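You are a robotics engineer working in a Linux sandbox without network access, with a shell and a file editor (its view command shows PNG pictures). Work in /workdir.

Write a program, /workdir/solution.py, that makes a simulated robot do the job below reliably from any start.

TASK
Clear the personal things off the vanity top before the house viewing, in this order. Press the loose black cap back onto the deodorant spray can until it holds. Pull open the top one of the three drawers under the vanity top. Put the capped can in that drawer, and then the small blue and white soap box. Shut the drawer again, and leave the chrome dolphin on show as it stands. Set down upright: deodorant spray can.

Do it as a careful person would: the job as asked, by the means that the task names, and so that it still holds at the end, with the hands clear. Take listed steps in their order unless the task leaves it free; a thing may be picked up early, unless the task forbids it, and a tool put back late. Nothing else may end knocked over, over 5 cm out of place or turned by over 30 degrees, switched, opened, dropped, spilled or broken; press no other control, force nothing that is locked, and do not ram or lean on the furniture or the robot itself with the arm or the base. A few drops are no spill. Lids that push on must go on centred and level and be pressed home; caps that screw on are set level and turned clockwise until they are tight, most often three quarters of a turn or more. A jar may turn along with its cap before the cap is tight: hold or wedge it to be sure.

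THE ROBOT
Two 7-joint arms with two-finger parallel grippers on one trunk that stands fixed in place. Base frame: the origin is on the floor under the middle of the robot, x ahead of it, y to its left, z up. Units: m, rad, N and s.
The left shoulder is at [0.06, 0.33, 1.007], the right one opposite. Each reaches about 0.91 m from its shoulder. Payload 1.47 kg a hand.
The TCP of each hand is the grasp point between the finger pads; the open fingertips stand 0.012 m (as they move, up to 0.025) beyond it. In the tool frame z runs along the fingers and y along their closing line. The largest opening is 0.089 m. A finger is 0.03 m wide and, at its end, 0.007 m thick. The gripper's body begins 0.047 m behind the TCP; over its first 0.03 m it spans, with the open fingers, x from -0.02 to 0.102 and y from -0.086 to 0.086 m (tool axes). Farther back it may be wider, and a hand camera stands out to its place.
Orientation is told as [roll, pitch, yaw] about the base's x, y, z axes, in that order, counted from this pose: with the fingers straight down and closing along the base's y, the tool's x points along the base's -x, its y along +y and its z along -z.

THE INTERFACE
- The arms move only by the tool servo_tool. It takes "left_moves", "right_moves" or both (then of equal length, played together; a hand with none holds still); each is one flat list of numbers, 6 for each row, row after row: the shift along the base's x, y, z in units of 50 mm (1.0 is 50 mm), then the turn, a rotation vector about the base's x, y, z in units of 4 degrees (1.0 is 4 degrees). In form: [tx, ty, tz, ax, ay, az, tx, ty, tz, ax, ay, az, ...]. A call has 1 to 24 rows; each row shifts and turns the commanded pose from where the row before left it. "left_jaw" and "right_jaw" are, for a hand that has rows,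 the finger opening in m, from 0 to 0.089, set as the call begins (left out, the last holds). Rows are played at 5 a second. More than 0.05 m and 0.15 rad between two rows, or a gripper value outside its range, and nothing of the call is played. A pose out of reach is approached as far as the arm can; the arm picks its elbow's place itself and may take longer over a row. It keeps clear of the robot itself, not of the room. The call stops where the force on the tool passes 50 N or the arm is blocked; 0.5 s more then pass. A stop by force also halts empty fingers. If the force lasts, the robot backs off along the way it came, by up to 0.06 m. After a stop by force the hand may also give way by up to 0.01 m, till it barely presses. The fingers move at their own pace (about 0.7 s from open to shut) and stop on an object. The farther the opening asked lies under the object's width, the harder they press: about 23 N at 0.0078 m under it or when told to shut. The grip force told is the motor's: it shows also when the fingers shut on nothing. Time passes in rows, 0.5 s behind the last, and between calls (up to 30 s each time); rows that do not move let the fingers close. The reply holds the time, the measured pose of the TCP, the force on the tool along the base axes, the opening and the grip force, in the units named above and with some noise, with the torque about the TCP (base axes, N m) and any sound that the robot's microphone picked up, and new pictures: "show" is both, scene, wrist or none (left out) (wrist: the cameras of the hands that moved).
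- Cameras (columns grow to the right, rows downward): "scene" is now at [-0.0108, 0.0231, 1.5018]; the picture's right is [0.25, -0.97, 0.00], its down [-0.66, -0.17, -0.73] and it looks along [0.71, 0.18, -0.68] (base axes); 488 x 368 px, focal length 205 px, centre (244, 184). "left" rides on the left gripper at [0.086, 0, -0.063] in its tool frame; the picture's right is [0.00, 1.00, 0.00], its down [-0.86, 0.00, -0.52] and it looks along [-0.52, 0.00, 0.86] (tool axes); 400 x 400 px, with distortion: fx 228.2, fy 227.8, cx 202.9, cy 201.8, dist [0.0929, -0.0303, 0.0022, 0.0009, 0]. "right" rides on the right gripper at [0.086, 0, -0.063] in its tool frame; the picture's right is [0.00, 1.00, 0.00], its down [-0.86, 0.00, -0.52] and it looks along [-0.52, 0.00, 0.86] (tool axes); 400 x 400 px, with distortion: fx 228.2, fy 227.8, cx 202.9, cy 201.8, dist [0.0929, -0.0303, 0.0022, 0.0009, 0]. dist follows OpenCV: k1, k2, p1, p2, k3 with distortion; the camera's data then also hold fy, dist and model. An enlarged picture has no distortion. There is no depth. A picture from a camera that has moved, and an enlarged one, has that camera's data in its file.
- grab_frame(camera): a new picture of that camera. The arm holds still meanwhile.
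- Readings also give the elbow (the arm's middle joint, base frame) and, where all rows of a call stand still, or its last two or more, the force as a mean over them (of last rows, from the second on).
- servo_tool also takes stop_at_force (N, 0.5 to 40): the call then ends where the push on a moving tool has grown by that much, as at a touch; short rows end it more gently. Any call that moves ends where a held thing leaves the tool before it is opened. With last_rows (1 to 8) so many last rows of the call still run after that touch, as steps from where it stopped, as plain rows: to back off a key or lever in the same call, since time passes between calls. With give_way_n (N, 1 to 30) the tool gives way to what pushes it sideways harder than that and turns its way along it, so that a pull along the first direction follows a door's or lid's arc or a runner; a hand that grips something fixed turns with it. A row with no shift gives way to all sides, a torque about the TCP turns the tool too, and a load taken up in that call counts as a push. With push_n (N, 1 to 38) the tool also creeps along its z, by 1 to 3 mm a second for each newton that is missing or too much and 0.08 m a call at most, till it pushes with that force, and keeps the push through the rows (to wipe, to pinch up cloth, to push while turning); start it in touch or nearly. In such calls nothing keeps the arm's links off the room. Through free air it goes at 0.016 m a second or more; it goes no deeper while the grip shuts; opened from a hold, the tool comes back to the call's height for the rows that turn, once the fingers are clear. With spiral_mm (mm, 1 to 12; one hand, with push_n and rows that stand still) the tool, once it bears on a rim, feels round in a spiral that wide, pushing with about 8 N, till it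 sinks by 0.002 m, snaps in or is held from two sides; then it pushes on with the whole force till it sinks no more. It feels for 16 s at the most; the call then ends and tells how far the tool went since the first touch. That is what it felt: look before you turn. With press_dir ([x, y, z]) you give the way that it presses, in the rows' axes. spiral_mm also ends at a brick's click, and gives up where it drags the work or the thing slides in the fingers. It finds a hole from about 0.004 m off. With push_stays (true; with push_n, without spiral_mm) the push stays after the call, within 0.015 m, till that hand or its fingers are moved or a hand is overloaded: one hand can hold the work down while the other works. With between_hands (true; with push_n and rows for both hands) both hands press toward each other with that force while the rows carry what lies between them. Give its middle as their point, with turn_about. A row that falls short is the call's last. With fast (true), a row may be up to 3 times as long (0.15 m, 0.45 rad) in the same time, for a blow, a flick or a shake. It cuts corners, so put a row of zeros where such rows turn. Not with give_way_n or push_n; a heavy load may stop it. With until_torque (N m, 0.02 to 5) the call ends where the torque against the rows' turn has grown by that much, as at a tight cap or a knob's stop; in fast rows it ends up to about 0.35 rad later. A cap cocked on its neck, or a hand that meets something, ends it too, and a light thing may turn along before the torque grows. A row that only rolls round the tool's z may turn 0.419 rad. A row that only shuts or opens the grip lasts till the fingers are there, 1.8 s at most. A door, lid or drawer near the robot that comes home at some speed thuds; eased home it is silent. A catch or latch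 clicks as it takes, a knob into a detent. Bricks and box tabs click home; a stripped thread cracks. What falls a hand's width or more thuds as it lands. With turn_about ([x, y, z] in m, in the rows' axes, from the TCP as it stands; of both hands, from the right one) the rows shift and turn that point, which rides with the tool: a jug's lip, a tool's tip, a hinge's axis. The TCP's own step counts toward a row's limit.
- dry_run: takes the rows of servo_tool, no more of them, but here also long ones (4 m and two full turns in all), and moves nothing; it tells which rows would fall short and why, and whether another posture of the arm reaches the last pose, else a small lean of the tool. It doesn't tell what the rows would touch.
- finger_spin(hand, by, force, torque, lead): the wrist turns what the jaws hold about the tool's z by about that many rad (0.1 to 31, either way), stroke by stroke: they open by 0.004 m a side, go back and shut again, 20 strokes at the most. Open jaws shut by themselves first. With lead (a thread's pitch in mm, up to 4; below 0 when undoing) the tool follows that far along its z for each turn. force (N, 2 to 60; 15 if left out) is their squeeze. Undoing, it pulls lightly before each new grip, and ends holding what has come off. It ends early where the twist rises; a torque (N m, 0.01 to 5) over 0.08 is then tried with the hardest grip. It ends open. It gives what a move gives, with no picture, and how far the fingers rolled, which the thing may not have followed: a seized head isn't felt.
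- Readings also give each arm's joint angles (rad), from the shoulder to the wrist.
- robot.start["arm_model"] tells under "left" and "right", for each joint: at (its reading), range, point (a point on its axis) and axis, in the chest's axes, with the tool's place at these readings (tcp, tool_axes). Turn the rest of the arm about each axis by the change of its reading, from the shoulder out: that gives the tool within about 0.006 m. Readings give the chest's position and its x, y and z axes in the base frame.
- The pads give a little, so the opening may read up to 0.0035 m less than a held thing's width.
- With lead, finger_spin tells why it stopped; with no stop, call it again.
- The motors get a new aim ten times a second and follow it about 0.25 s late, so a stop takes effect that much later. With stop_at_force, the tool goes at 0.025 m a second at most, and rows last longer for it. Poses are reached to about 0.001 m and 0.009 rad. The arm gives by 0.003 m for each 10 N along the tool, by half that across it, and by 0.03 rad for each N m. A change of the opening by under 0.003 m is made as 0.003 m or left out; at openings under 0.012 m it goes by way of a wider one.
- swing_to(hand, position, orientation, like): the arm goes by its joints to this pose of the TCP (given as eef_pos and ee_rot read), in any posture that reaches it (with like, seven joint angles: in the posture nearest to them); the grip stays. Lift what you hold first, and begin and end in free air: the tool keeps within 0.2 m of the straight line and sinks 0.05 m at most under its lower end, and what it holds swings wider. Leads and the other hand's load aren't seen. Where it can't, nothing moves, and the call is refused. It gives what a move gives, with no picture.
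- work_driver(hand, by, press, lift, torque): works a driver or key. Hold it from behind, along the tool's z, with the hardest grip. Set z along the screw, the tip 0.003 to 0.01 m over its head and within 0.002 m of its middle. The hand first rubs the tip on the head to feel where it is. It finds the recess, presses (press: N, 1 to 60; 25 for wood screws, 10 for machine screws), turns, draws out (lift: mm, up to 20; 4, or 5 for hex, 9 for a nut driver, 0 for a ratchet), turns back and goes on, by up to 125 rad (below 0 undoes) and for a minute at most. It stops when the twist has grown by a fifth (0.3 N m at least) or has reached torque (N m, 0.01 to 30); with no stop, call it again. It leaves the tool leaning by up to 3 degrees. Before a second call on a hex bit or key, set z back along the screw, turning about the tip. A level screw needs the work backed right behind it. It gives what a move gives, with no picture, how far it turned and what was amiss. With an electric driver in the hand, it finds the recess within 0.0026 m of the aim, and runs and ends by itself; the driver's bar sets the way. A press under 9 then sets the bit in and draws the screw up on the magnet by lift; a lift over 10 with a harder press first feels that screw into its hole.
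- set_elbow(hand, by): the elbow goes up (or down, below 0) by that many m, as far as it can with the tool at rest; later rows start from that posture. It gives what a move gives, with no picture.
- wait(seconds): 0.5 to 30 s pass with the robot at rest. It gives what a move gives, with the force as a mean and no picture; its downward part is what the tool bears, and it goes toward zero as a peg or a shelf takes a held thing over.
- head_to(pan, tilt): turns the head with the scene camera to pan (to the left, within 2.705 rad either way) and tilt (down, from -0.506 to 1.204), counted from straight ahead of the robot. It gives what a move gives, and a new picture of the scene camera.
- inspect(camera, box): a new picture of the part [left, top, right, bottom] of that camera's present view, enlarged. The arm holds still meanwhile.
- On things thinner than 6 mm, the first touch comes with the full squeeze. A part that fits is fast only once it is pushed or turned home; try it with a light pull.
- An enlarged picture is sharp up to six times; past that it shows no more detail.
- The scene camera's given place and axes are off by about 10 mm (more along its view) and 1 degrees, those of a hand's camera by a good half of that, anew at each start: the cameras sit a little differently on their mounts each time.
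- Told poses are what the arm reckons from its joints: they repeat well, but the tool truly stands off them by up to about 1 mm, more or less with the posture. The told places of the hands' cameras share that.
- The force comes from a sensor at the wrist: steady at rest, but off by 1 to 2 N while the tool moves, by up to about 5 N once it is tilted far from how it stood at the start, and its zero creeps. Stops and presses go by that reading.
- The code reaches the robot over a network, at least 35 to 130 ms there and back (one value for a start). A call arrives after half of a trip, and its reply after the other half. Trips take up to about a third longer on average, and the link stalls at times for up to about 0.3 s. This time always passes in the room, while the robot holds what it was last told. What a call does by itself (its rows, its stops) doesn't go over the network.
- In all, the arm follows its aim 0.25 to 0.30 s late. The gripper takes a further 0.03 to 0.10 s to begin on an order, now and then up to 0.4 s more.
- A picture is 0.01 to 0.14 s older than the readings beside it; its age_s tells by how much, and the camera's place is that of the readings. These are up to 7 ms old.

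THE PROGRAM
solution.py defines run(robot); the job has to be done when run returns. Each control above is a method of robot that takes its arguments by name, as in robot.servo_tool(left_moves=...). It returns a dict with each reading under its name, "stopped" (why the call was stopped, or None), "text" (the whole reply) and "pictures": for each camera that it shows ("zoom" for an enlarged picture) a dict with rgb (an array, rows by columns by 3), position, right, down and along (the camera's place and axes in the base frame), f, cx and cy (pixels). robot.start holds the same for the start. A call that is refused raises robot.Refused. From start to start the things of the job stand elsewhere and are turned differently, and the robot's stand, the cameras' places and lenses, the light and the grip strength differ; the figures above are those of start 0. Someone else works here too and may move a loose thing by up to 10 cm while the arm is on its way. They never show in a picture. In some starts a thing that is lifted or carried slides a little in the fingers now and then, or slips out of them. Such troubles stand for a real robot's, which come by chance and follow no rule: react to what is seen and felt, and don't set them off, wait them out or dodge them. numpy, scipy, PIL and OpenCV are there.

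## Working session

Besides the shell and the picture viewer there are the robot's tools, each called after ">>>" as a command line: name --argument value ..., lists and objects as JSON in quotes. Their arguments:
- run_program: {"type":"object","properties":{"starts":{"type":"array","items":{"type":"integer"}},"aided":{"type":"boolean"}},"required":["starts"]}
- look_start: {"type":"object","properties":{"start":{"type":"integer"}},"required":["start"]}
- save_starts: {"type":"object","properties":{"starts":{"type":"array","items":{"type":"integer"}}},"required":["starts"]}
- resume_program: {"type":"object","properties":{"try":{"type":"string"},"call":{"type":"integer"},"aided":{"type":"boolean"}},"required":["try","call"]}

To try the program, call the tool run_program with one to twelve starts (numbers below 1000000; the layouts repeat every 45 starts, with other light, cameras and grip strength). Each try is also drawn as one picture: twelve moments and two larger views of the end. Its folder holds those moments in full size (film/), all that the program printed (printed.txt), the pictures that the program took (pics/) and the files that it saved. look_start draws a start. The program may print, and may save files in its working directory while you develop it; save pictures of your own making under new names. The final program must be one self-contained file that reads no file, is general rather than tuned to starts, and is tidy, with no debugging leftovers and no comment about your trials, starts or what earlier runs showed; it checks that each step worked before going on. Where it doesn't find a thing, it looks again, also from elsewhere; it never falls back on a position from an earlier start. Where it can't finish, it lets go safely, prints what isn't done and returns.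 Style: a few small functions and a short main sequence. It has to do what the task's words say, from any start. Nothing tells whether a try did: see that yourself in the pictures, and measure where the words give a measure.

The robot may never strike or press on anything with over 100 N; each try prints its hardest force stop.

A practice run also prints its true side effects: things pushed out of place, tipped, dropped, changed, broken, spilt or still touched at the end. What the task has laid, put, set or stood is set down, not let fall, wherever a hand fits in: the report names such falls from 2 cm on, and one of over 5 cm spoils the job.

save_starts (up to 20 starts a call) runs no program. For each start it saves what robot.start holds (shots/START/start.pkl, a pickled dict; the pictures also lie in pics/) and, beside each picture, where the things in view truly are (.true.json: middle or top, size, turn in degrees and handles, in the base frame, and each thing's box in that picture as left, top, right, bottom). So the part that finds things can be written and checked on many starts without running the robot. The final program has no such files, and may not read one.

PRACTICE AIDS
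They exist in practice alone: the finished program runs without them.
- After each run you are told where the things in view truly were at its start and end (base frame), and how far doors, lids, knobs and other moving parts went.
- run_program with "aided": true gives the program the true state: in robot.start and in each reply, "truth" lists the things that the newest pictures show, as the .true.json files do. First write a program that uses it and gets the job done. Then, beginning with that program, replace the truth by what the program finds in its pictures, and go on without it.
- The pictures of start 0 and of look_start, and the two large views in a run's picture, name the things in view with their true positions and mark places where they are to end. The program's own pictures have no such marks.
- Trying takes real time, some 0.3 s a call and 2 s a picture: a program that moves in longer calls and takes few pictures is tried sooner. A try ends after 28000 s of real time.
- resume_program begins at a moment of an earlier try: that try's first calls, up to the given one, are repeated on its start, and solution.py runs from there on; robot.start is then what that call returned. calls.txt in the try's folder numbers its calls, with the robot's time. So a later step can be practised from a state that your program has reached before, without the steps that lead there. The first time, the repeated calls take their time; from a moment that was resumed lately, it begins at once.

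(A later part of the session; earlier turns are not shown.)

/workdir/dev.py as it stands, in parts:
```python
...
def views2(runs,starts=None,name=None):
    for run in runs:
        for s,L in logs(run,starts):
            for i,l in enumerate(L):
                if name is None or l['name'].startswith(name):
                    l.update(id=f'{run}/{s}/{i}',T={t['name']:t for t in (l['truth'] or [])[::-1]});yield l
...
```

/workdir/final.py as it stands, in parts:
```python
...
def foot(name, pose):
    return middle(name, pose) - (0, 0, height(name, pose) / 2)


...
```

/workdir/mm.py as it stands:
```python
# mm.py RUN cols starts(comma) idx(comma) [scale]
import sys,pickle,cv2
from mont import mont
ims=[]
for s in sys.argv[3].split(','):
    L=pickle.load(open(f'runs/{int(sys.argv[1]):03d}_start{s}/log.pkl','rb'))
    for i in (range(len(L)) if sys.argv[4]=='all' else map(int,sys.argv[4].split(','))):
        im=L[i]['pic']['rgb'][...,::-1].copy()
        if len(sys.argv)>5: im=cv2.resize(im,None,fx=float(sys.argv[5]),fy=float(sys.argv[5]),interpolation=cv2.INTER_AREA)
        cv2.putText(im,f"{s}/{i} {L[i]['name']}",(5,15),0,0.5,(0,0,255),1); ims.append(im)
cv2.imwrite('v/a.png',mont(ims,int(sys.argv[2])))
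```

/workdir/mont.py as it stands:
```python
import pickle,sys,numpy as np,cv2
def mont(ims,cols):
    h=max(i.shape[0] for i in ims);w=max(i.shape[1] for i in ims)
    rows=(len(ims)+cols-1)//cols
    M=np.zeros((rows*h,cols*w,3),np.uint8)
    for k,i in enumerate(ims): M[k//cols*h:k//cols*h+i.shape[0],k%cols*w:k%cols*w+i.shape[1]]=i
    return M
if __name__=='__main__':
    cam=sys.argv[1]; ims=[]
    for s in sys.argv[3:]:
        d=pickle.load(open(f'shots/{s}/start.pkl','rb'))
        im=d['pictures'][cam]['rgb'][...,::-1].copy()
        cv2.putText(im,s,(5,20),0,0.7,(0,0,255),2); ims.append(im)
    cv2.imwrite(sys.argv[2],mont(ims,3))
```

```bash
cd /workdir; cat src/b_arm.py src/d_plan.py src/e_body.py; cat devtail.py
```

```text
# ---------------------------------------------------------------- arm model

def hand_spheres(jaw):
    """Spheres [x, y, z, radius] in the tool frame that fill the hand at this opening."""
    y, reach = jaw / 2, 0.013 * np.sqrt(max(0.0, 1 - (jaw / OPEN) ** 2))
    side = [(0.008, y + 0.004, reach, 0.007), (-0.008, y + 0.004, reach, 0.007),
            (0.006, y + 0.005, reach - 0.018, 0.009), (-0.006, y + 0.005, reach - 0.018, 0.009),
            (0, y + 0.012, reach - 0.036, 0.012), (0, y + 0.028, reach - 0.052, 0.014),
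            (0, y / 2 + 0.034, -0.072, 0.014), (0, 0.024, -0.074, 0.027), (0, 0.02, -0.1, 0.034)]
    middle = [(0, 0, -0.074, 0.027), (0, 0, -0.13, 0.04), (0, 0, -0.165, 0.041),
              (0, 0, -0.205, 0.045), (0, 0, -0.245, 0.05),
              (0.088, 0, -0.076, 0.022), (0.058, 0, -0.105, 0.012), (-0.043, 0, -0.108, 0.025)]
    return np.array(side + [(a, -b, c, r) for a, b, c, r in side] + middle)


class Arm:
    """Kinematics of one arm, for many postures at once."""

    def __init__(self, start, hand):
        model, chest = start["arm_model"][hand], np.array(start["chest axes"]).T
        self.rest, self.limits = np.array(model["at"]), np.array(model["range"])
        self.points = np.array(model["point"]) @ chest.T + start["chest position"]
        self.axes = unit(np.array(model["axis"]) @ chest.T)
        self.tool = shift(*(chest @ model["tcp"] + start["chest position"]))
        self.tool[:3, :3] = Rotation.from_matrix(chest @ np.array(model["tool_axes"]).T).as_matrix()
        self.twists = np.zeros((7, 4, 4))
        self.twists[:, :3, :3] = np.cross(np.eye(3), self.axes[:, None])
        self.twists[:, :3, 3] = np.cross(self.points, self.axes)
        self.shoulder, self.sign = self.points[0], np.sign(self.axes[0, 2])
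        _, _, upper, elbow, wrist, _, _ = self.points
        along = self.axes[4] * np.sign(self.axes[4] @ (wrist - elbow))
        side = -self.axes[5]
        self.spheres = [(1, (upper + self.shoulder) / 2, 0.08), (2, upper, 0.06), (3, elbow, 0.095),
                        (3, wrist - 0.32 * along, 0.065), (3, wrist - 0.24 * along, 0.055),
                        (4, wrist - 0.17 * along, 0.052), (4, wrist - 0.15 * along + 0.05 * side, 0.05),
                        (4, wrist - 0.11 * along + 0.08 * side, 0.042),
                        (4, wrist - 0.06 * along + 0.085 * side, 0.04),
                        (4, wrist + 0.075 * side, 0.05), (5, wrist, 0.058)]

    def links(self, q):
        """How each link has moved from rest, and the tool's pose."""
        moves, total = [], np.eye(4)
        for twist, angle in zip(self.twists, (q - self.rest).T[:, :, None, None]):
            total = total @ (np.eye(4) + np.sin(angle) * twist + (1 - np.cos(angle)) * (twist @ twist))
            moves.append(total)
        return np.stack(moves, 1), total @ self.tool

    def solve(self, q, goal, rounds):
        """Least joint motion toward the goal poses, as the servo does it. Returns q and its miss."""
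        for left in range(rounds, -1, -1):
            moves, tool = self.links(q)
            offset, rotation = difference(tool, goal)
            error = np.hstack([offset, 0.3 * rotation])
            if left:
                axes = np.einsum("nkij,kj->nki", moves[..., :3, :3], self.axes)
                points = np.einsum("nkij,kj->nki", moves[..., :3, :3], self.points) + moves[..., :3, 3]
                jac = np.concatenate([np.cross(axes, tool[:, None, :3, 3] - points), 0.3 * axes], 2)
                square = jac.transpose(0, 2, 1) @ jac + 1e-4 * np.eye(6)
                step = (jac @ np.linalg.solve(square, error[..., None]))[..., 0]
                q = q + step * np.minimum(1, 0.4 / (np.abs(step).max(1, keepdims=True) + 1e-9))
        return q, np.linalg.norm(error, axis=1)

    def posture(self, goal, swivel=0.0):
        """Elbow-up postures for the goal poses."""
        wrist = goal[:, :3, 3] - 0.25 * goal[:, :3, 2] - self.shoulder
        q = np.tile([0, 0.3, 0, 1.7, 0, 0.8, 0], (len(goal), 1))
        q[:, 0] = self.sign * np.arctan2(wrist[:, 1], wrist[:, 0]) - 0.7 * swivel
        q[:, 2] = swivel
        moves, tool = self.links(q)
        roll = (difference(tool, goal)[1] * (moves[:, 6, :3, :3] @ self.axes[6])).sum(1)
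        q[:, 6] += roll
        q, miss = self.solve(q, goal, 18)
        q[:, ::2] = (q[:, ::2] + np.pi) % (2 * np.pi) - np.pi
        return q, miss

    def body(self, q, jaw, load=None):
        """Centres and radii of the spheres that fill the arm, the hand and its load."""
        moves, tool = self.links(q)
        local = np.broadcast_to(hand_spheres(jaw), (len(q),) + hand_spheres(jaw).shape)
        if load is not None:
            local = np.concatenate([local, load], 1)
        arm = np.stack([moves[:, k, :3, :3] @ p + moves[:, k, :3, 3] for k, p, _ in self.spheres], 1)
        hand = local[..., :3] @ tool[:, :3, :3].transpose(0, 2, 1) + tool[:, None, :3, 3]
        hand[:, len(hand_spheres(jaw)):, 2] += 0.008  # a load may rest on something
        radii = np.concatenate([[r for _, _, r in self.spheres], local[0, :, 3]])
        return np.concatenate([arm, hand], 1), radii


# ---------------------------------------------------------------- planning

FREE_Z = 1.12                                    # the tool swings freely above this height
HOVER = 0.052                                    # a load feels its way down from this far over its place
LOOK_BACK = 0.13                                 # first look at a thing from this far behind its grip
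TILTS = np.array([-0.9, -0.6, -0.3, 0.0, 0.25, 0.5, 0.7, 0.9, 1.1, 1.3])
JAW = {"cap": 0.064, "can": 0.062, "capped can": 0.062, "soap box": 0.078}  # just clear of the thing
FOLDED = [-0.2, 0.0, 1.75, 0.0, 1.52]            # joints 2 to 6 with the hand close above the shoulder
FINGERTIP = shift(0.015, 0, -0.025)              # from the lower corner of the shut fingers to the TCP

Plan = namedtuple("Plan", "cost hand posture poses")


def cheapest(plans):
    return min((plan for plan in plans if plan and np.isfinite(plan.cost)), key=lambda plan: plan.cost,
               default=None)


class Planner:
    """Tries out straight tool paths on the arm model; an infinite cost means it can't be done."""

    def __init__(self, arms, room):
        self.arms, self.room = arms, room
        self.snags = {hand: [] for hand in HANDS}  # postures in which an arm met something unforeseen
        self.drags = []                            # from where things have been drawn, and which way

    def crowding(self, hand, centres, radii, skip, own=0):
        """Grows as spheres come within 3 cm of anything. The first `own` ones may touch the trunk."""
        trunk = [solid(np.eye(4), ranges) for ranges in TRUNK]
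        for name, arm in self.arms.items():
            top = 1.08 if name == hand else 1.4
            trunk.append(solid(shift(*arm.shoulder[:2]), ((-0.1, 0.1), (-0.1, 0.1), (0.8, top)), 0.1))
        room = [(distance(centres, body) - radii).min(1) for body in self.room.solids(skip)]
        room = np.array(room + [(distance(centres[:, own:], body) - radii[own:]).min(1) for body in trunk])
        return np.where(room.min(0) < 0.002, np.inf, (np.maximum(1 - room / 0.03, 0) ** 2).sum(0))

    def strain(self, hand, q, jaw, load=None, skip=()):
        """Cost of postures: things close by, joints near their ends, a stretched elbow and known snags."""
        arm = self.arms[hand]
        low = np.maximum(arm.limits[:, 0], (-9, -1.3, -9, 0.55, -9, -1.2, -9))
        high = np.minimum(arm.limits[:, 1], (9, 1.75, 9, 2.8, 9, 2.3, 9))
        spare = np.minimum(q - low, high - q)
        cost = (np.maximum(1 - spare / 0.4, 0) ** 2).sum(1) + 0.03 * (q[:, 4] ** 2 + q[:, 5] ** 2 / 4)
        cost += sum(4 * np.maximum(1 - np.abs(q - snag).max(1) / 0.4, 0) for snag in self.snags[hand])
        cost[spare.min(1) < 0.05] = np.inf
        return cost + self.crowding(hand, *arm.body(q, jaw, load), skip, own=4)

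    def stand(self, hand, poses, jaw, load=None, skip=()):
        """The best posture for each tool pose, and its cost."""
        arm, local = self.arms[hand], hand_spheres(jaw)
        centres = apply(poses, local[:, :3])
        near = np.flatnonzero(np.linalg.norm(self.wrists(hand, poses), axis=1) < 0.72)
        near = near[np.isfinite(self.crowding(hand, centres[near], local[:, 3], skip))] if len(near) else near
        best, costs = np.zeros((len(poses), 7)), np.full(len(poses), np.inf)
        for swivel in (0.0, 0.7, -0.7) if len(near) else ():
            q, miss = arm.posture(poses[near], swivel)
            cost = self.strain(hand, q, jaw, None if load is None else load[near], skip) + 0.2 * abs(swivel)
            better = (miss < 0.001) & (cost < costs[near])
            best[near[better]], costs[near[better]] = q[better], cost[better]
        return best, costs

    def trace(self, hand, q, costs, way, jaw, load=None, skip=()):
        """Follow straight lines through the way's poses. Returns the last postures and worst costs."""
        arm, q, costs = self.arms[hand], q.copy(), costs.copy()
        for goal in way:
            live = np.flatnonzero(np.isfinite(costs))
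            if not len(live):
                break
            first = arm.links(q[live])[1]
            offset, rotation = difference(first, goal[live])
            steps = int(1 + max(np.linalg.norm(offset, axis=1).max() / 0.02,
                                np.linalg.norm(rotation, axis=1).max() / 0.12))
            for part in np.arange(1, steps + 1) / steps:
                moved, miss = arm.solve(q[live], blend(first, goal[live], part), 2)
                cost = self.strain(hand, moved, jaw, None if load is None else load[live], skip)
                cost[(miss > 0.002) | (np.abs(moved - q[live]).max(1) > 0.3)] = np.inf
                q[live], costs[live] = moved, np.maximum(costs[live], cost)
                live, first = live[np.isfinite(cost)], first[np.isfinite(cost)]
                if not len(live):
                    break
        return q, costs

    def approach(self, hand, poses, back, jaw, skip=()):
        """Postures at the poses and high above `back`, and the cost of coming down from there."""
        q, costs = self.stand(hand, poses, jaw, skip=skip)
        high, costs = self.trace(hand, q, costs, [back], jaw, skip=skip)
        high, costs = self.trace(hand, high, costs, [self.overhead(hand, back)], OPEN if skip else jaw)
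        return q, high, costs

    def overhead(self, hand, poses):
        """The poses, raised to where the arm swings freely and drawn in as far as its reach requires."""
        poses = at_height(poses, FREE_Z)
        x, y, z = self.wrists(hand, poses).T
        excess = np.maximum(1 - np.sqrt(np.maximum(0.64 ** 2 - z ** 2, 0.1)) / np.hypot(x, y), 0)
        poses[:, :2, 3] -= np.transpose([x * excess, y * excess])
        return poses

    def wrists(self, hand, poses):
        """Where the wrist is, from the shoulder, at these tool poses."""
        return poses[:, :3, 3] - 0.247 * poses[:, :3, 2] - self.arms[hand].shoulder

    def route(self, hand, first, last):
        """Postures to swing through: the direct way where it is clear, else round with the arm folded."""
        arm = self.arms[hand]
        crowding = self.crowding(hand, *arm.body(np.linspace(first, last, 40), OPEN), (), own=4)
        if crowding.max() <= crowding[[0, -1]].max() + 0.05:
            return [last]
        return [np.r_[first[0], FOLDED, first[6]], np.r_[last[0], FOLDED, last[6]], last]

    def view(self, point, back, azimuth, tilt, hands=HANDS):
        """A pose that points the hand at a place from this far back, about from the given direction."""
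        swerves = np.array([(a, t) for a in np.arange(-1.2, 1.3, 0.2) for t in np.arange(-0.2, 0.5, 0.1)])
        poses = np.array([aim(point, azimuth + a, tilt + t) @ shift(z=-back) for a, t in swerves])
        plans = []
        for hand in hands:
            _, high, costs = self.approach(hand, poses, poses, OPEN)
            costs += swerves ** 2 @ (2, 8)
            k = np.argmin(costs)
            plans.append(Plan(costs[k], hand, high[k], dict(back=poses[k])))
        return cheapest(plans)

    def carry(self, name, goals, goal_costs, onto=None):
        """The cheapest way for one hand to take a thing and set it down at one of the goal poses."""
        return cheapest(self.carry_with(hand, name, goals, goal_costs, onto) for hand in HANDS if len(goals))

    def carry_with(self, hand, name, goals, goal_costs, onto):
        """Rate the ways to pick up and to set down singly, then try the best pairs that share a hold."""
        holds, kinds, picks = grips(name, self.room.things[name])
        loads, backs = np.array([load_spheres(name, hold) for hold in holds]), picks @ shift(z=-LOOK_BACK)
        q_pick, q_high, pick_costs = self.approach(hand, picks, backs, JAW[name], (name,))
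        pick_costs += 0.6 * (lean(picks) - 0.4) ** 2
        usable = np.unique(kinds[np.isfinite(pick_costs)])
        if not len(usable):
            return None
        pairs = grid(usable, np.arange(len(goals)))
        held, targets = pairs[np.linspace(0, len(pairs) - 1, min(len(pairs), 30000)).astype(int)].T
        places = goals[targets] @ holds[held]
        q_place, place_costs = self.set_down(hand, name, places, loads[held], goals[0], onto)
        i, j = np.concatenate([grid(np.flatnonzero((kinds == kind) & np.isfinite(pick_costs)),
                                    np.flatnonzero((held == kind) & np.isfinite(place_costs)))
                               for kind in usable]).T
        costs = pick_costs[i] + place_costs[j] + goal_costs[targets[j]]
        costs += 0.1 * np.abs(q_pick[i] - q_place[j]).sum(1)
        order = np.argsort(costs)[:600]
        for first in range(0, len(order), 100):
            batch = order[first:first + 100]
            a, b = i[batch], j[batch]
            poses = dict(back=backs[a], pick=picks[a], place=places[b], goal=goals[targets[b]])
            if plan := self.transfer(hand, name, q_pick[a], q_high[a], costs[batch], poses, loads[held[b]], onto):
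                return plan
        return None

    def set_down(self, hand, name, places, loads, goal, onto):
        """Postures at the places, and the cost of leaving a load there and drawing the hand away."""
        jaw, skip, leaves = JAW[name], (name, onto), leaving(places, goal)
        q, costs = self.stand(hand, places, jaw, loads, skip)
        _, costs = self.trace(hand, q, costs, [leaves, at_height(leaves, 1.0)], jaw, skip=skip)
        if onto:
            costs += np.where(lean(places) < -0.35, np.inf, brink(self.room, stand_off(places)))
        return q, costs

    def transfer(self, hand, name, q_pick, q_high, costs, poses, loads, onto):
        """The plan for the pick that is best carried to its place, by the first way that allows any."""
        jaw, skip = JAW[name], (name, onto)
        ups, leaves = shift(z=0.035) @ poses["pick"], leaving(poses["place"], poses["goal"][0])
< truncated lines 254-375 >
...awer nearest to the target."""
        knob = [turn(x=roll) @ aim((-0.004, 0, 0), np.pi, tilt)
                for roll in np.arange(-1.2, 1.3, 0.2) for tilt in (-0.6, -0.75, -0.95)]
        rim = [aim((0.031, y, 0.088), azimuth, tilt) for y in (-0.1, -0.05, 0, 0.05, 0.1)
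               for azimuth in (np.pi / 2, -np.pi / 2) for tilt in (-0.4, 0, 0.4)]
        return cheapest(self.slide_with(hand, np.array(holds), aside, target)
                        for hand in HANDS for holds, aside in ((knob, -0.012), (rim, 0.0)))

    def slide_with(self, hand, holds, aside, target):
        room, was = self.room, self.room.out
        away = shift(aside) @ holds @ shift(z=-0.045)
        grip, back = room.knob() @ holds, room.knob() @ away
        q, high, costs = self.approach(hand, grip, back, 0.06)
        stages = []
        for out in np.linspace(was, target, int(2 + abs(target - was) / 0.02))[1:]:
            room.slide_to(out)
            q, costs = self.trace(hand, q, costs, [room.knob() @ holds], 0.04, skip=("drawer",))
            stages.append((out, q, costs))
        plan = None
        for out, q, costs in reversed(stages):
            room.slide_to(out)
            leave = room.knob() @ away
            costs = self.trace(hand, q, costs, [leave, at_height(leave, FREE_Z)], 0.06)[1]
            k = np.argmin(costs)
            if np.isfinite(costs[k]):
                plan = Plan(costs[k] + 100 * abs(target - out), hand, high[k],
                            dict(back=back[k], grip=grip[k], end=room.knob() @ holds[k], leave=leave[k]))
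                break
        room.slide_to(was)
        return plan


def lean(tools):
    """How far the fingers lean from straight down; positive with the camera on top."""
    return np.arctan2(tools[..., 2, 0], -tools[..., 2, 2])


def leaving(tools, goal):
    """Where the opened fingers go before they rise: back along themselves on the top, nowhere in the drawer."""
    return tools if in_drawer(goal) else tools @ shift(z=-0.07)


def stand_off(tools):
    """The poses, drawn back level so that the camera sees past a held cap what lay under it."""
    back = unit(tools[..., :3, 0] * (1, 1, 0)) * (0.05 + 0.055 * np.maximum(lean(tools), 0))[..., None]
    return shifted(tools, -back)


def round_holds(name, pose):
    """Tool poses relative to a round thing: near its top if it stands, along it or by its ends if it lies."""
    if lying(pose):
        heights = SIZES[name][2] / 2 + np.array([0] if name == "cap" else [-0.05, 0, 0.03, 0.055])
        holds = np.array([aim((0, 0, z), 0, tilt, roll) @ shift(z=-0.015 * np.sin(tilt))
                          for z in heights for tilt in np.arange(0, np.pi, 0.15) for roll in (0, np.pi)])
        if name == "cap":
            ends = [turn(z=tilt) @ turn(y=np.pi / 2) @ turn(z=way * np.pi / 2)
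                    for tilt in (-0.4, 0, 0.4) for way in (1, -1)]
            holds = np.concatenate([holds, shift(z=CAP_H / 2) @ ends @ shift(z=-0.012)])
        palm = hand_spheres(JAW[name])[hand_spheres(JAW[name])[:, 2] < -0.05]
        spare = distance(apply(holds, palm[:, :3]), thing_solid(name, np.eye(4))) - palm[:, 3]
        return holds[spare.min(1) > 0.004]
    point = summit(name, pose) - (0, 0, {"cap": 0.01, "capped can": 0.03, "can": 0.047}[name])
    holds = [aim(point, heading(pose[:3, 0]), abs(tilt), np.pi * (tilt < 0)) for tilt in TILTS]
    return np.linalg.inv(pose) @ np.array(holds)


def grips(name, pose):
    """Tool poses relative to the thing, and for each way to take it the number of one and its pose."""
    if name in ROUND:
        holds, turns = round_holds(name, pose), FINE_TURNS if lying(pose) else TURNS
        picks = (pose @ turns)[None] @ holds[:, None]
        return holds, np.repeat(np.arange(len(holds)), len(turns)), picks.reshape(-1, 4, 4)
    point = foot(name, pose) + (0, 0, max(height(name, pose) / 2, 0.029))
    level = [k for k in range(3) if abs(pose[2, k]) < 0.7]
    long = max(level, key=lambda k: SIZES[name][k])
    picks = np.array([aim(point, heading(way * pose[:3, long]), tilt) for way in (1, -1) for tilt in TILTS])
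    return np.linalg.inv(pose) @ picks, np.arange(len(picks)), picks


def load_spheres(name, hold):
    """Spheres in the tool frame that fill a held thing."""
    x, y, z = SIZES[name]
    if name == "soap box":
        spheres = [(a * (x / 2 - 0.01), b * (y / 2 - 0.01), z / 2, 0.013) for a in (-1, 0, 1) for b in (-1, 1)]
    else:
        spheres = [(0, 0, h, RADIUS + 0.001) for h in np.linspace(0.022, z - 0.021, 5)]
    spheres = np.array(spheres)
    return np.column_stack([apply(np.linalg.inv(hold), spheres[:, :3]), spheres[:, 3]])


def next_stances(name, pose):
    """How to set a thing down, best first: the soap box as it lies, a round thing as near upright as can be."""
    if name == "soap box":
        return [resting(name, turn(z=-heading(pose[:3, int(abs(pose[2, 0]) > 0.7)])) @ pose)]
    tips = [0] if upright(pose) else [0, np.pi / 2] if pose[2, 2] > -0.7 else [np.pi / 2, np.pi]
    return [resting(name, turn(y=tip)) for tip in tips]


def clearance(name, poses, others):
    """How far a thing at each of the poses stays from the other solids."""
    spheres = load_spheres(name, np.eye(4))
    gaps = [(distance(apply(poses, spheres[:, :3]), body) - spheres[:, 3]).min(1) for body in others]
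    return np.min([np.ones(len(poses))] + gaps, 0)


def free_spots(name, stance, feet, others):
    """Poses at the feet, turned all ways, that stay clear of the other solids, and by how far."""
    goals = (np.array(feet)[:, None] @ TURNS @ stance).reshape(-1, 4, 4)
    spare = clearance(name, goals, others)
    return goals[spare > 0.006], spare[spare > 0.006]


def emptiest(room, name):
    """Where, in its own frame, the drawer's open floor is farthest from walls, overhang and other things."""
    points = grid(np.arange(0.08, 0.25, 0.005), np.arange(-0.15, 0.15, 0.005), [FLOOR_Z + 0.01])
    gaps = [distance(apply(room.drawer(), points), body) for body in room.walls() + room.loose((name,))]
    gaps = np.maximum(gaps + [room.out - points[:, 0]], 0.001)
    return points[np.argmin((gaps ** -4).sum(0))]


def drawer_spots(room, name):
    """Poses on the drawer's floor or, for the soap box, on what lies there; the costs keep a gap for the soap."""
    others = room.walls() + room.loose((name,))
    feet = [room.drawer() @ shift(x, y, FLOOR_Z) for x in np.arange(0.1, max(room.out - 0.03, 0.121), 0.02)
            for y in np.arange(-0.135, 0.14, 0.03)]
    raised = [shift(z=0.03) @ pose for pose in feet] * (name == "soap box")
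    stance = next_stances(name, room.things[name])[0]
    goals, spare = free_spots(name, stance, feet + raised, others)
    costs = np.maximum(1 - spare / 0.03, 0) ** 2 + 5 * (goals[:, 2, 3] - stance[2, 3] > FLOOR_Z + 0.01)
    if name != "soap box" and not in_drawer(room.things.get("soap box", room.vanity @ shift(z=TOP_Z))):
        gaps, widths = free_spots("soap box", np.eye(4), feet, others)
        for widest in gaps[np.argsort(widths)[-1:]]:
            costs += 25 * np.maximum(0.2 - np.linalg.norm(goals[:, :3, 3] - widest[:3, 3], axis=1), 0)
    return goals, costs


def brink(room, poses):
    """The cost of handling a thing that can roll so close to the top's edge."""
    return 30 * np.maximum(0.14 - (np.linalg.inv(room.vanity) @ poses)[:, 0, 3], 0)


def handy_spots(room, name, stance, arms):
    """Free poses on the front of the top, and costs that favour those near a shoulder."""
    xs = (0.11, 0.15) if lying(stance) else (0.07, 0.12, 0.17) if name in ROUND else (0.06, 0.12)
    feet = [room.vanity @ shift(x, y, TOP_Z) for x in xs for y in np.arange(-0.36, 0.2, 0.06)]
    goals, spare = free_spots(name, stance, feet, room.loose((name,)))
    reach = np.min([np.linalg.norm(goals[:, :2, 3] - arm.shoulder[:2], axis=1) for arm in arms.values()], 0)
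    far = np.linalg.norm(goals[:, :3, 3] - room.knob()[:3, 3], axis=1)
    costs = 3 * np.maximum(1 - spare / 0.08, 0) ** 2 + 20 * np.maximum(reach - 0.55, 0) + 2 * far
    if name in ROUND:
        costs += 3 * np.abs(goals[:, :3, 2] @ room.vanity[:3, 1]) if lying(stance) else brink(room, goals)
    return goals, costs - costs.min()


def spread_costs(costs, tolls):
    """For each cell of a map, the least sum of a cell's cost and the tolls on the way between the two."""
    for _ in costs:
        costs = np.minimum(costs, minimum_filter(costs, 3) + tolls)
    return costs


def fingertip_poses(name, pose, stroke):
    """Tool poses with a shut fingertip on top of a thing; on a can, at several places of its body."""
    points, tips = [summit(name, pose)], [FINGERTIP]
    if rolling(name, pose):
        side = turn(z=heading(pose[:3, 2]))[:3, 1]
        up = np.cross(pose[:3, 2], side)
        spots = apply(pose, grid([0], [0], [CAP_H / 2] if name == "cap" else (0.03, 0.075, 0.105))) + RADIUS * up
        points = [spot + lead * (stroke @ side) * side for spot in spots for lead in (-0.2, 0.1)]
        sideways = [shift(0.007, 0, -0.025) @ turn(z=way * np.pi / 2) for way in (1, -1)]
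        tips += [FINGERTIP @ turn(z=np.pi)] + sideways
    return np.array([aim(point, heading(way), tilt) @ tip for point in points for way in TURNS[:, :3, 0]
                     for tilt in (0.3, 0.5, 0.8, 1.0, 1.15, 1.3) for tip in tips])
# ---------------------------------------------------------------- moving

class Body:
    """The robot's controls, in terms of poses."""

    def __init__(self, robot):
        self.robot, self.state, self.heard = robot, dict(robot.start), ""
        self.arms = {hand: Arm(robot.start, hand) for hand in HANDS}

    def call(self, control, **arguments):
        reply = getattr(self.robot, control)(**arguments)
        self.state.update(reply)
        self.heard += reply.get("heard", "")
        return reply

    def pose(self, hand):
        pose = shift(*self.state[hand + "_eef_pos"])
        pose[:3, :3] = Rotation.from_euler("xyz", self.state[hand + "_ee_rot"]).as_matrix()
        return pose @ DOWN

    def joints(self, hand):
        return np.array(self.state[hand + "_joint angles"])

    def width(self, hand):
        return self.state[hand + "_grip_width"]

    def play(self, hand, rows, **options):
        """Play rows of [shift, rotation vector]; returns why they were stopped, or None."""
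        rows = np.asarray(rows) / np.repeat([0.05, np.radians(4)], 3)
        for first in range(0, len(rows), 24):
            options[hand + "_moves"] = rows[first:first + 24].ravel().tolist()
            if self.call("servo_tool", **options)["stopped"]:
                break
        return self.state["stopped"]

    def move(self, hand, goal, step=0.04, **options):
        """Go straight to the goal pose and settle there."""
        offset, rotation = difference(self.pose(hand), goal)
        count = int(1 + max(np.linalg.norm(offset) / step, np.linalg.norm(rotation) / (3 * step)))
        return self.play(hand, [np.r_[offset, rotation] / count] * count + [np.zeros(6)], **options)

    def grip(self, hand, jaw):
        self.play(hand, np.zeros((3, 6)), **{hand + "_jaw": jaw})
        return self.width(hand)

    def swing(self, hand, q):
        """Go to a posture by the joints, in steps short enough for the tool to stay near a line."""
        arm, first = self.arms[hand], self.joints(hand)
        steps = int(1 + np.abs(q - first)[:6].max() / 1.1)
        for like in np.linspace(first, q, steps + 1)[1:]:
            pose = arm.links(like[None])[1][0] @ DOWN
            self.call("swing_to", hand=hand, position=pose[:3, 3].tolist(), like=like.tolist(),
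                      orientation=Rotation.from_matrix(pose[:3, :3]).as_euler("xyz").tolist())



# ======== development only ========
import pickle,sys,traceback,time
LOG=[];NOTE=[];JOB=[]
def note(*a): NOTE.append(f"{JOB[0].body.state['t']:.0f} "+' '.join(str(x) for x in a))
def wrap(cls,name,after):
    f=getattr(cls,name) if cls else globals()[name]
    def g(*a,**k):
        r=f(*a,**k);after(r,*a,**k);return r
    setattr(cls,name,g) if cls else globals().__setitem__(name,g)
wrap(Hands,'__init__',lambda r,s,robot:JOB.append(s))
def _call(r,s,control,**a):
    if control in('inspect','head_to'):
        J=JOB[0];cam=a.get('camera','scene');fr=sys._getframe(2);st=[]
        while fr and len(st)<3:
            if fr.f_code.co_name not in('g','look','<listcomp>','<lambda>'): st.append(fr.f_code.co_name+(' '+str(fr.f_locals['name']) if 'name' in fr.f_locals and not st else ''))
            fr=fr.f_back
        M=J.eyes.mounts.get(cam)
        LOG.append(dict(name=st[0],cam=cam,pic=r['pictures'].get('zoom') or r['pictures'][cam],state={k:v for k,v in s.state.items() if k not in('pictures','text','truth','arm_model')},truth=r.get('truth'),
          vanity=J.room.vanity,out=J.room.out,things=dict(J.room.things),load=J.load and tuple(J.load),brushes=[tuple(b) for b in J.room.brushes],
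          mount=moved(J.eyes.mount(cam)) if M else np.eye(4)))
    if r.get('stopped') and 'as much as was asked' not in r['stopped']: note('STOP',r['stopped'][:150]);print(' STOP',s.state['t'],r['stopped'][:120])
    if r.get('heard'): note('heard',r['heard'])
    for k in r:
        if 'reach' in k or 'short' in k: note('REACH',k,r[k])
    if control=='servo_tool' and 'push_n' in a: note('push',a['push_n'],[np.round(r[h+'_force'],1) for h in HANDS if h+'_moves' in a])
wrap(Body,'call',_call)
def _best(r,s,name,poses,turnable): LOG[-1].setdefault('scores',[]).append((name,round(float(r[0]),2),r[1]))
wrap(Clues,'best_of',_best)
def _note(r,s,name,pose):
    V=np.linalg.inv(s.vanity)@pose;e=''
    for t in (LOG[-1]['truth'] or []):
        if t['name']=={'cap':'lid','can':'deodorant can','capped can':'deodorant can','dolphin':'chrome dolphin'}.get(name,name): e=f"err {((middle(name,pose)-t['centre'])[:2]*1e3).round()} tilt {t['tilt']}"
    note(f'#{len(LOG)-1}',LOG[-1]['name'],'->',name,foot(name,V).round(3),V[2,2].round(1),max([x[1] for x in LOG[-1].get('scores',[]) if x[0]==name] or [0]),e)
wrap(Room,'note',_note)
wrap(Room,'slide_to',lambda r,s,out: note('out',round(out,4)) if sys._getframe(2).f_code.co_name!='slide_with' else 0)
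wrap(Hands,'lower',lambda r,s,pose,above:note('lower',round(r,4),((s.pose()-pose)[:3,3]*1e3).round(1)))
for n in('carry','drag','slide'):
    wrap(Planner,n,lambda r,s,*a,n=n:note(n,a[0],r and (r.hand,round(float(r.cost),1),[round(float(lean(r.poses[k])),2) for k in('pick','place','touch','hook','grip') if k in r.poses])))
_init=Failed.__init__
def _failed(s,*a):
    _init(s,*a);note('FAILED',*a);print(' trouble',JOB[0].body.state['t'],f'#{len(LOG)-1}',str(a[0])[:100])
Failed.__init__=_failed
_run=run
def run(robot):
    t=time.time()
    try: _run(robot)
    except Exception: traceback.print_exc(file=sys.stdout)
    print(' t',JOB[0].body.state['t'],'pics',len(LOG),f'real {time.time()-t:.0f}')
    pickle.dump(LOG,open('log.pkl','wb'));open('notes.txt','w').write('\n'.join(NOTE)+'\n')
```

```bash
cd /workdir; export OMP_NUM_THREADS=1 OPENBLAS_NUM_THREADS=1; python mm.py 37 4 200 4,5,6,13,14,15,16,17; ls runs/037_start200
```

```text
calls.txt
film
film.png
log.pkl
notes.txt
pics
printed.txt
solution.py
```

View /workdir/v/a.png

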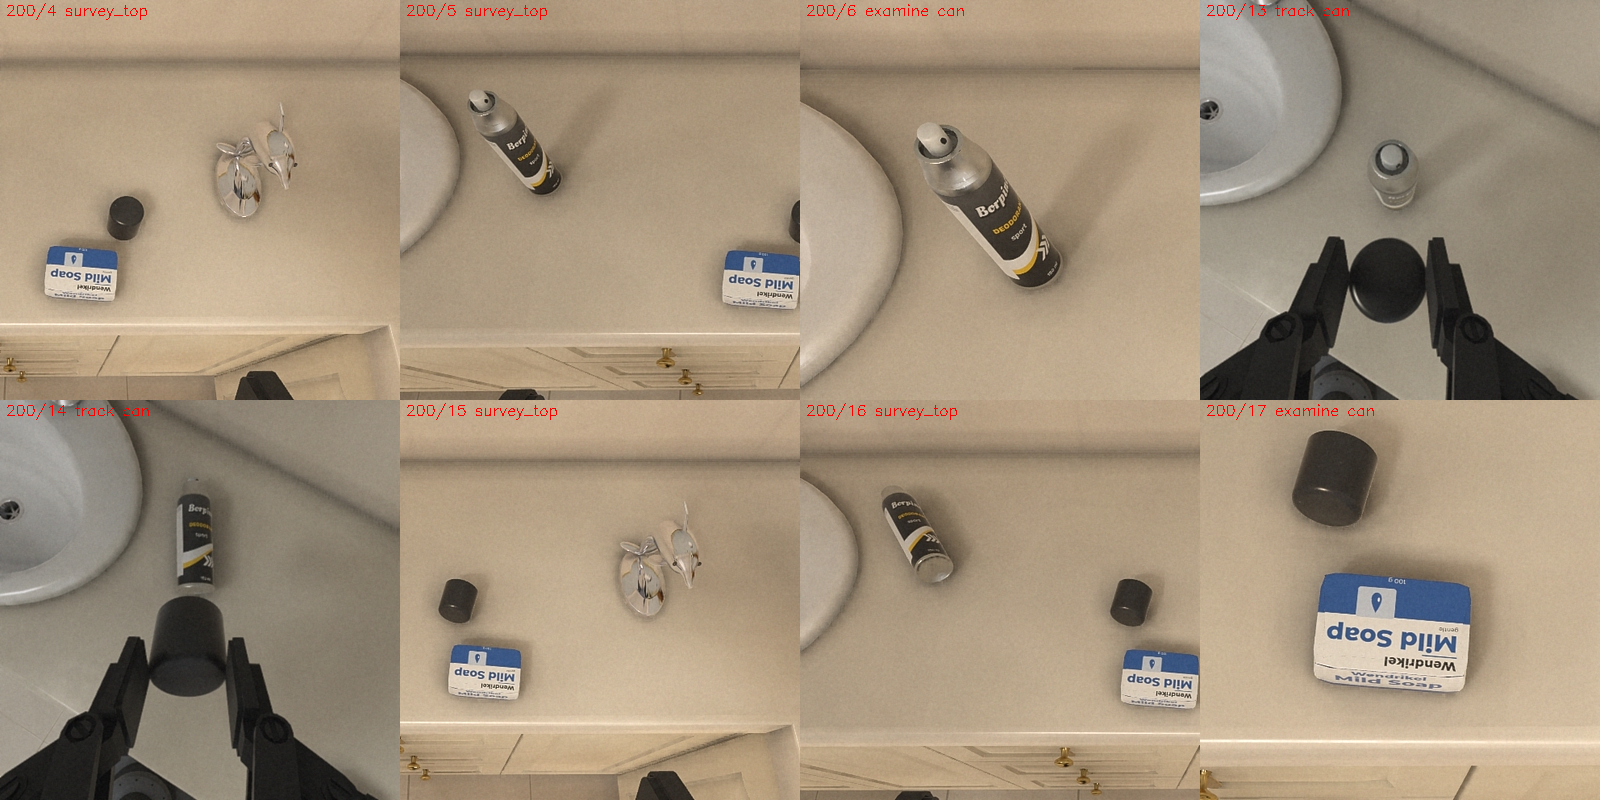

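```bash
cd /workdir; sed -n 30,75p runs/037_start200/calls.txt | cut -c1-220; sed -n 130,260p src/d_plan.py
```

```text
30 74.0 s swing_to
31 76.6 s swing_to
32 78.7 s servo_tool
33 80.4 s servo_tool
34 80.5 s inspect
35 82.2 s servo_tool
36 83.9 s servo_tool
37 83.9 s inspect
38 87.2 s servo_tool
39 87.2 s inspect
40 88.7 s servo_tool
41 89.9 s servo_tool
42 93.5 s servo_tool
43 95.9 s servo_tool
44 98.9 s servo_tool
45 98.9 s inspect
46 100.9 s servo_tool
47 101.9 s servo_tool
48 102.9 s servo_tool
49 105.4 s servo_tool
50 108.6 s servo_tool
51 110.2 s servo_tool
52 111.8 s servo_tool
53 111.9 s inspect
54 116.2 s servo_tool
55 119.7 s servo_tool
56 123.1 s servo_tool
57 127.3 s servo_tool
58 132.7 s servo_tool
59 139.3 s servo_tool
60 141.4 s servo_tool
61 145.9 s servo_tool
62 147.2 s servo_tool
63 148.6 s servo_tool
64 150.6 s servo_tool
65 152.2 s servo_tool
66 154.6 s servo_tool
67 156.8 s swing_to
68 159.5 s swing_to
69 161.5 s swing_to
70 164.2 s swing_to
71 165.9 s swing_to
72 168.5 s swing_to
73 169.7 s servo_tool
74 171.5 s servo_tool
75 171.6 s inspect
        q_pick, q_high, pick_costs = self.approach(hand, picks, backs, JAW[name], (name,))
        pick_costs += 0.6 * (lean(picks) - 0.4) ** 2
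        usable = np.unique(kinds[np.isfinite(pick_costs)])
        if not len(usable):
            return None
        pairs = grid(usable, np.arange(len(goals)))
        held, targets = pairs[np.linspace(0, len(pairs) - 1, min(len(pairs), 30000)).astype(int)].T
        places = goals[targets] @ holds[held]
        q_place, place_costs = self.set_down(hand, name, places, loads[held], goals[0], onto)
        i, j = np.concatenate([grid(np.flatnonzero((kinds == kind) & np.isfinite(pick_costs)),
                                    np.flatnonzero((held == kind) & np.isfinite(place_costs)))
                               for kind in usable]).T
        costs = pick_costs[i] + place_costs[j] + goal_costs[targets[j]]
        costs += 0.1 * np.abs(q_pick[i] - q_place[j]).sum(1)
        order = np.argsort(costs)[:600]
        for first in range(0, len(order), 100):
            batch = order[first:first + 100]
            a, b = i[batch], j[batch]
            poses = dict(back=backs[a], pick=picks[a], place=places[b], goal=goals[targets[b]])
            if plan := self.transfer(hand, name, q_pick[a], q_high[a], costs[batch], poses, loads[held[b]], onto):
                return plan
        return None

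    def set_down(self, hand, name, places, loads, goal, onto):
        """Postures at the places, and the cost of leaving a load there and drawing the hand away."""
        jaw, skip, leaves = JAW[name], (name, onto), leaving(places, goal)
        q, costs = self.stand(hand, places, jaw, loads, skip)
        _, costs = self.trace(hand, q, costs, [leaves, at_height(leaves, 1.0)], jaw, skip=skip)
        if onto:
            costs += np.where(lean(places) < -0.35, np.inf, brink(self.room, stand_off(places)))
        return q, costs

    def transfer(self, hand, name, q_pick, q_high, costs, poses, loads, onto):
        """The plan for the pick that is best carried to its place, by the first way that allows any."""
        jaw, skip = JAW[name], (name, onto)
        ups, leaves = shift(z=0.035) @ poses["pick"], leaving(poses["place"], poses["goal"][0])
        lifted = self.trace(hand, q_pick, np.zeros(len(ups)), [ups], jaw, skip=(name,))
        for level, way, over in self.ways(name, ups, poses["place"], poses["goal"], onto):
            q, worst = self.trace(hand, *lifted, way + [over], jaw, loads, (name,))
            q, worst = self.trace(hand, q, worst, [poses["place"]], jaw, loads, skip)
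            q, worst = self.trace(hand, q, worst, [leaves, at_height(leaves, FREE_Z)], jaw, skip=skip)
            k = np.argmin(costs + worst)
            if np.isfinite(worst[k]):
                poses = dict(poses, way=np.stack(way, 1), over=over, leave=leaves)
                return Plan(costs[k] + worst[k] + 2 * (level - TOP_Z), hand, q_high[k],
                            {key: choices[k] for key, choices in poses.items()})
        return None

    def ways(self, name, ups, places, goals, onto):
        """Ways from the lifted tools to above their places, best first.

        A load keeps low, clear of the overhang and off the bare floor.
        It goes down into the drawer where that is emptiest.
        """
        room, source, stowing = self.room, in_drawer(self.room.things[name]), in_drawer(goals[0])
        (x, y, _), spot = room.place(name), emptiest(room, name)
        inside, gate, entry = np.clip(y, -0.11, 0.11), spot[1], apply(room.drawer(), spot)
        if source:
            steps = [((part * (0.029 - room.out / 2 - x), part * (inside - y)), False) for part in (1, 0.3)]
        elif stowing:
            steps = [((min(0.08 - x, 0), side - y), side == gate) for side in (gate, inside)]
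        elif onto:
            toward = room.place(onto)[:2] - (x, y)
            toward = np.maximum(toward * max(1 - 0.15 / np.linalg.norm(toward), 0), (0, -1))
            steps = [(toward, False), ((0, 0), False)]
        else:
            steps = [((0, 0), False)]
        levels = [FLOOR_Z - TOP_Z + 0.05] * (source and stowing) + ([0.18] if onto else [0.035, 0.08, 0.2])
        for level, (step, by_entry) in product(TOP_Z + np.array(levels), steps):
            over = shift(z=max(level - foot(name, goals[0])[2], 0.035)) @ places
            aside, high = shift(*room.vanity[:3, :2] @ step), at_height(ups, over[:, 2, 3])
            way = [aside @ ups if source or onto else high, aside @ high, stand_off(over) if onto else over]
            if by_entry:
                inward, over = (entry - middle(name, goals)) * (1, 1, 0), shift(z=HOVER) @ places
                way[-1:] = shifted(way[-1], inward), shifted(over, inward)
            yield level, way, over

    def awkwardness(self, name, poses):
        """Roughly what it costs to take a thing from above at each of the poses, which share one stance."""
        _, _, picks = grips(name, poses[0])
        picks = picks[(picks[:, 2, 2] < -0.7) & ((lean(picks) > -0.15) | (name in ROUND))]
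        holds = np.linalg.inv(poses[0]) @ picks[::len(picks) // 90 + 1]
        picks = (poses[None] @ holds[:, None]).reshape(-1, 4, 4)
        costs = [self.stand(hand, picks, JAW[name], skip=(name,))[1].reshape(-1, len(poses)) for hand in HANDS]
        return np.minimum(np.min(costs, (0, 1)), 4)

    def set_aside(self, name, stance):
        """The cheapest way to carry a thing to a place on the top from which it is easily taken again."""
        things, pose = self.room.things, self.room.things[name]
        goals, costs = handy_spots(self.room, name, stance, self.arms)
        plan = self.carry(name, goals, costs if name in ROUND else costs + self.awkwardness(name, goals))
        for _ in range(8 if plan and rolling(name, stance) else 0):
            things[name] = goal = plan.poses["goal"]
            righting = self.set_aside(name, np.eye(4))
            things[name] = pose
            if righting:
                break
            offsets, rotations = difference(goals, goal)
            costs = costs + 5 * (np.linalg.norm(offsets, axis=1) / 0.12 + np.linalg.norm(rotations, axis=1) < 1)
            plan = self.carry(name, goals, costs)
        return plan

    def strokes(self, name):
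        """Offsets by which to draw a thing that does not roll to a handier place, and their costs."""
        pose = self.room.things[name]
        goals, costs = handy_spots(self.room, name, resting(name, pose), self.arms)
        offsets = middle(name, goals[::6]) - middle(name, pose)
        return offsets, costs[::6] + self.awkwardness(name, spread_over(offsets, pose[None]))

    def rolling_strokes(self, name):
        """Short strokes for a lying round thing; their costs count the whole way to where it can be taken."""
        room, pose = self.room, self.room.things[name]
        leans = abs(pose[2, 2]) > 0.25
        slides, rolls = np.meshgrid([0.0] if leans else np.arange(-8, 9) * 0.02, np.arange(-16, 17) * 0.01)
        axes = turn(z=heading(pose[:3, 2]))[:3, :2].T
        ends = spread_over(np.dstack([slides, rolls]).reshape(-1, 2) @ axes, pose[None])
        depth = middle(name, np.linalg.inv(room.vanity) @ ends)[:, 0].reshape(rolls.shape)

        def scrapes(poses):
            walls, things = clearance(name, poses, room.walls()), clearance(name, poses, room.loose((name,)))
            return 300 * np.maximum(0.002 - np.minimum(walls, things - 0.006), 0).reshape(rolls.shape)

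        here = (slides == 0) & (rolls == 0)
        tolls = 0.2 + scrapes(ends) + (0 if in_drawer(pose) else 100 * (depth < 0.06))
        ways = spread_costs(np.where(here, 0, np.inf), tolls)
        goals = (ways <= np.percentile(ways, 35)) & ~here
        costs = np.where(goals, 10 * np.abs(depth - (-0.1 if in_drawer(pose) else 0.12)), np.inf)
        costs[goals] += 3 * self.awkwardness(name, ends[goals.ravel()]) + tolls[goals]
        on_the_way = np.mean([scrapes(blend(ends, pose, part)) for part in (0, 0.25, 0.5, 0.75)], 0)
        costs = spread_costs(costs, tolls) + on_the_way * np.maximum(np.abs(slides) / 0.02, np.abs(rolls) / 0.01)
        short = (np.abs(slides) < 0.09) & (np.abs(rolls) < 0.025) & ~here
```

```bash
cd /workdir; export OMP_NUM_THREADS=1 OPENBLAS_NUM_THREADS=1; cat > /tmp/a.py <<'E'
import sys; sys.path.insert(0,'/workdir')
from dev import *
L=list(views2([37],[200]))
for i,l in enumerate(L):
    if i in (12,13,14) : print(i,l['state']['t'],l['state']['left_grip_width'],l['state']['left_eef_pos'],[(t['name'],t['centre'],t['tilt']) for t in l['truth']])
for i,l in enumerate(L):
    if i>13: print(i,l['name'],[(n,s,np.round(foot(n,np.linalg.inv(l['vanity'])@P),3).tolist(),round(P[2,2],1)) for n,s,P in l.get('scores',[]) if 'can' in n])
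E
python /tmp/a.py | cut -c1-600
```

```text
Traceback (most recent call last):
  File "/tmp/a.py", line 5, in <module>
    if i in (12,13,14) : print(i,l['state']['t'],l['state']['left_grip_width'],l['state']['left_eef_pos'],[(t['name'],t['centre'],t['tilt']) for t in l['truth']])
                                                                                                                                  ~^^^^^^^^
KeyError: 'tilt'
```

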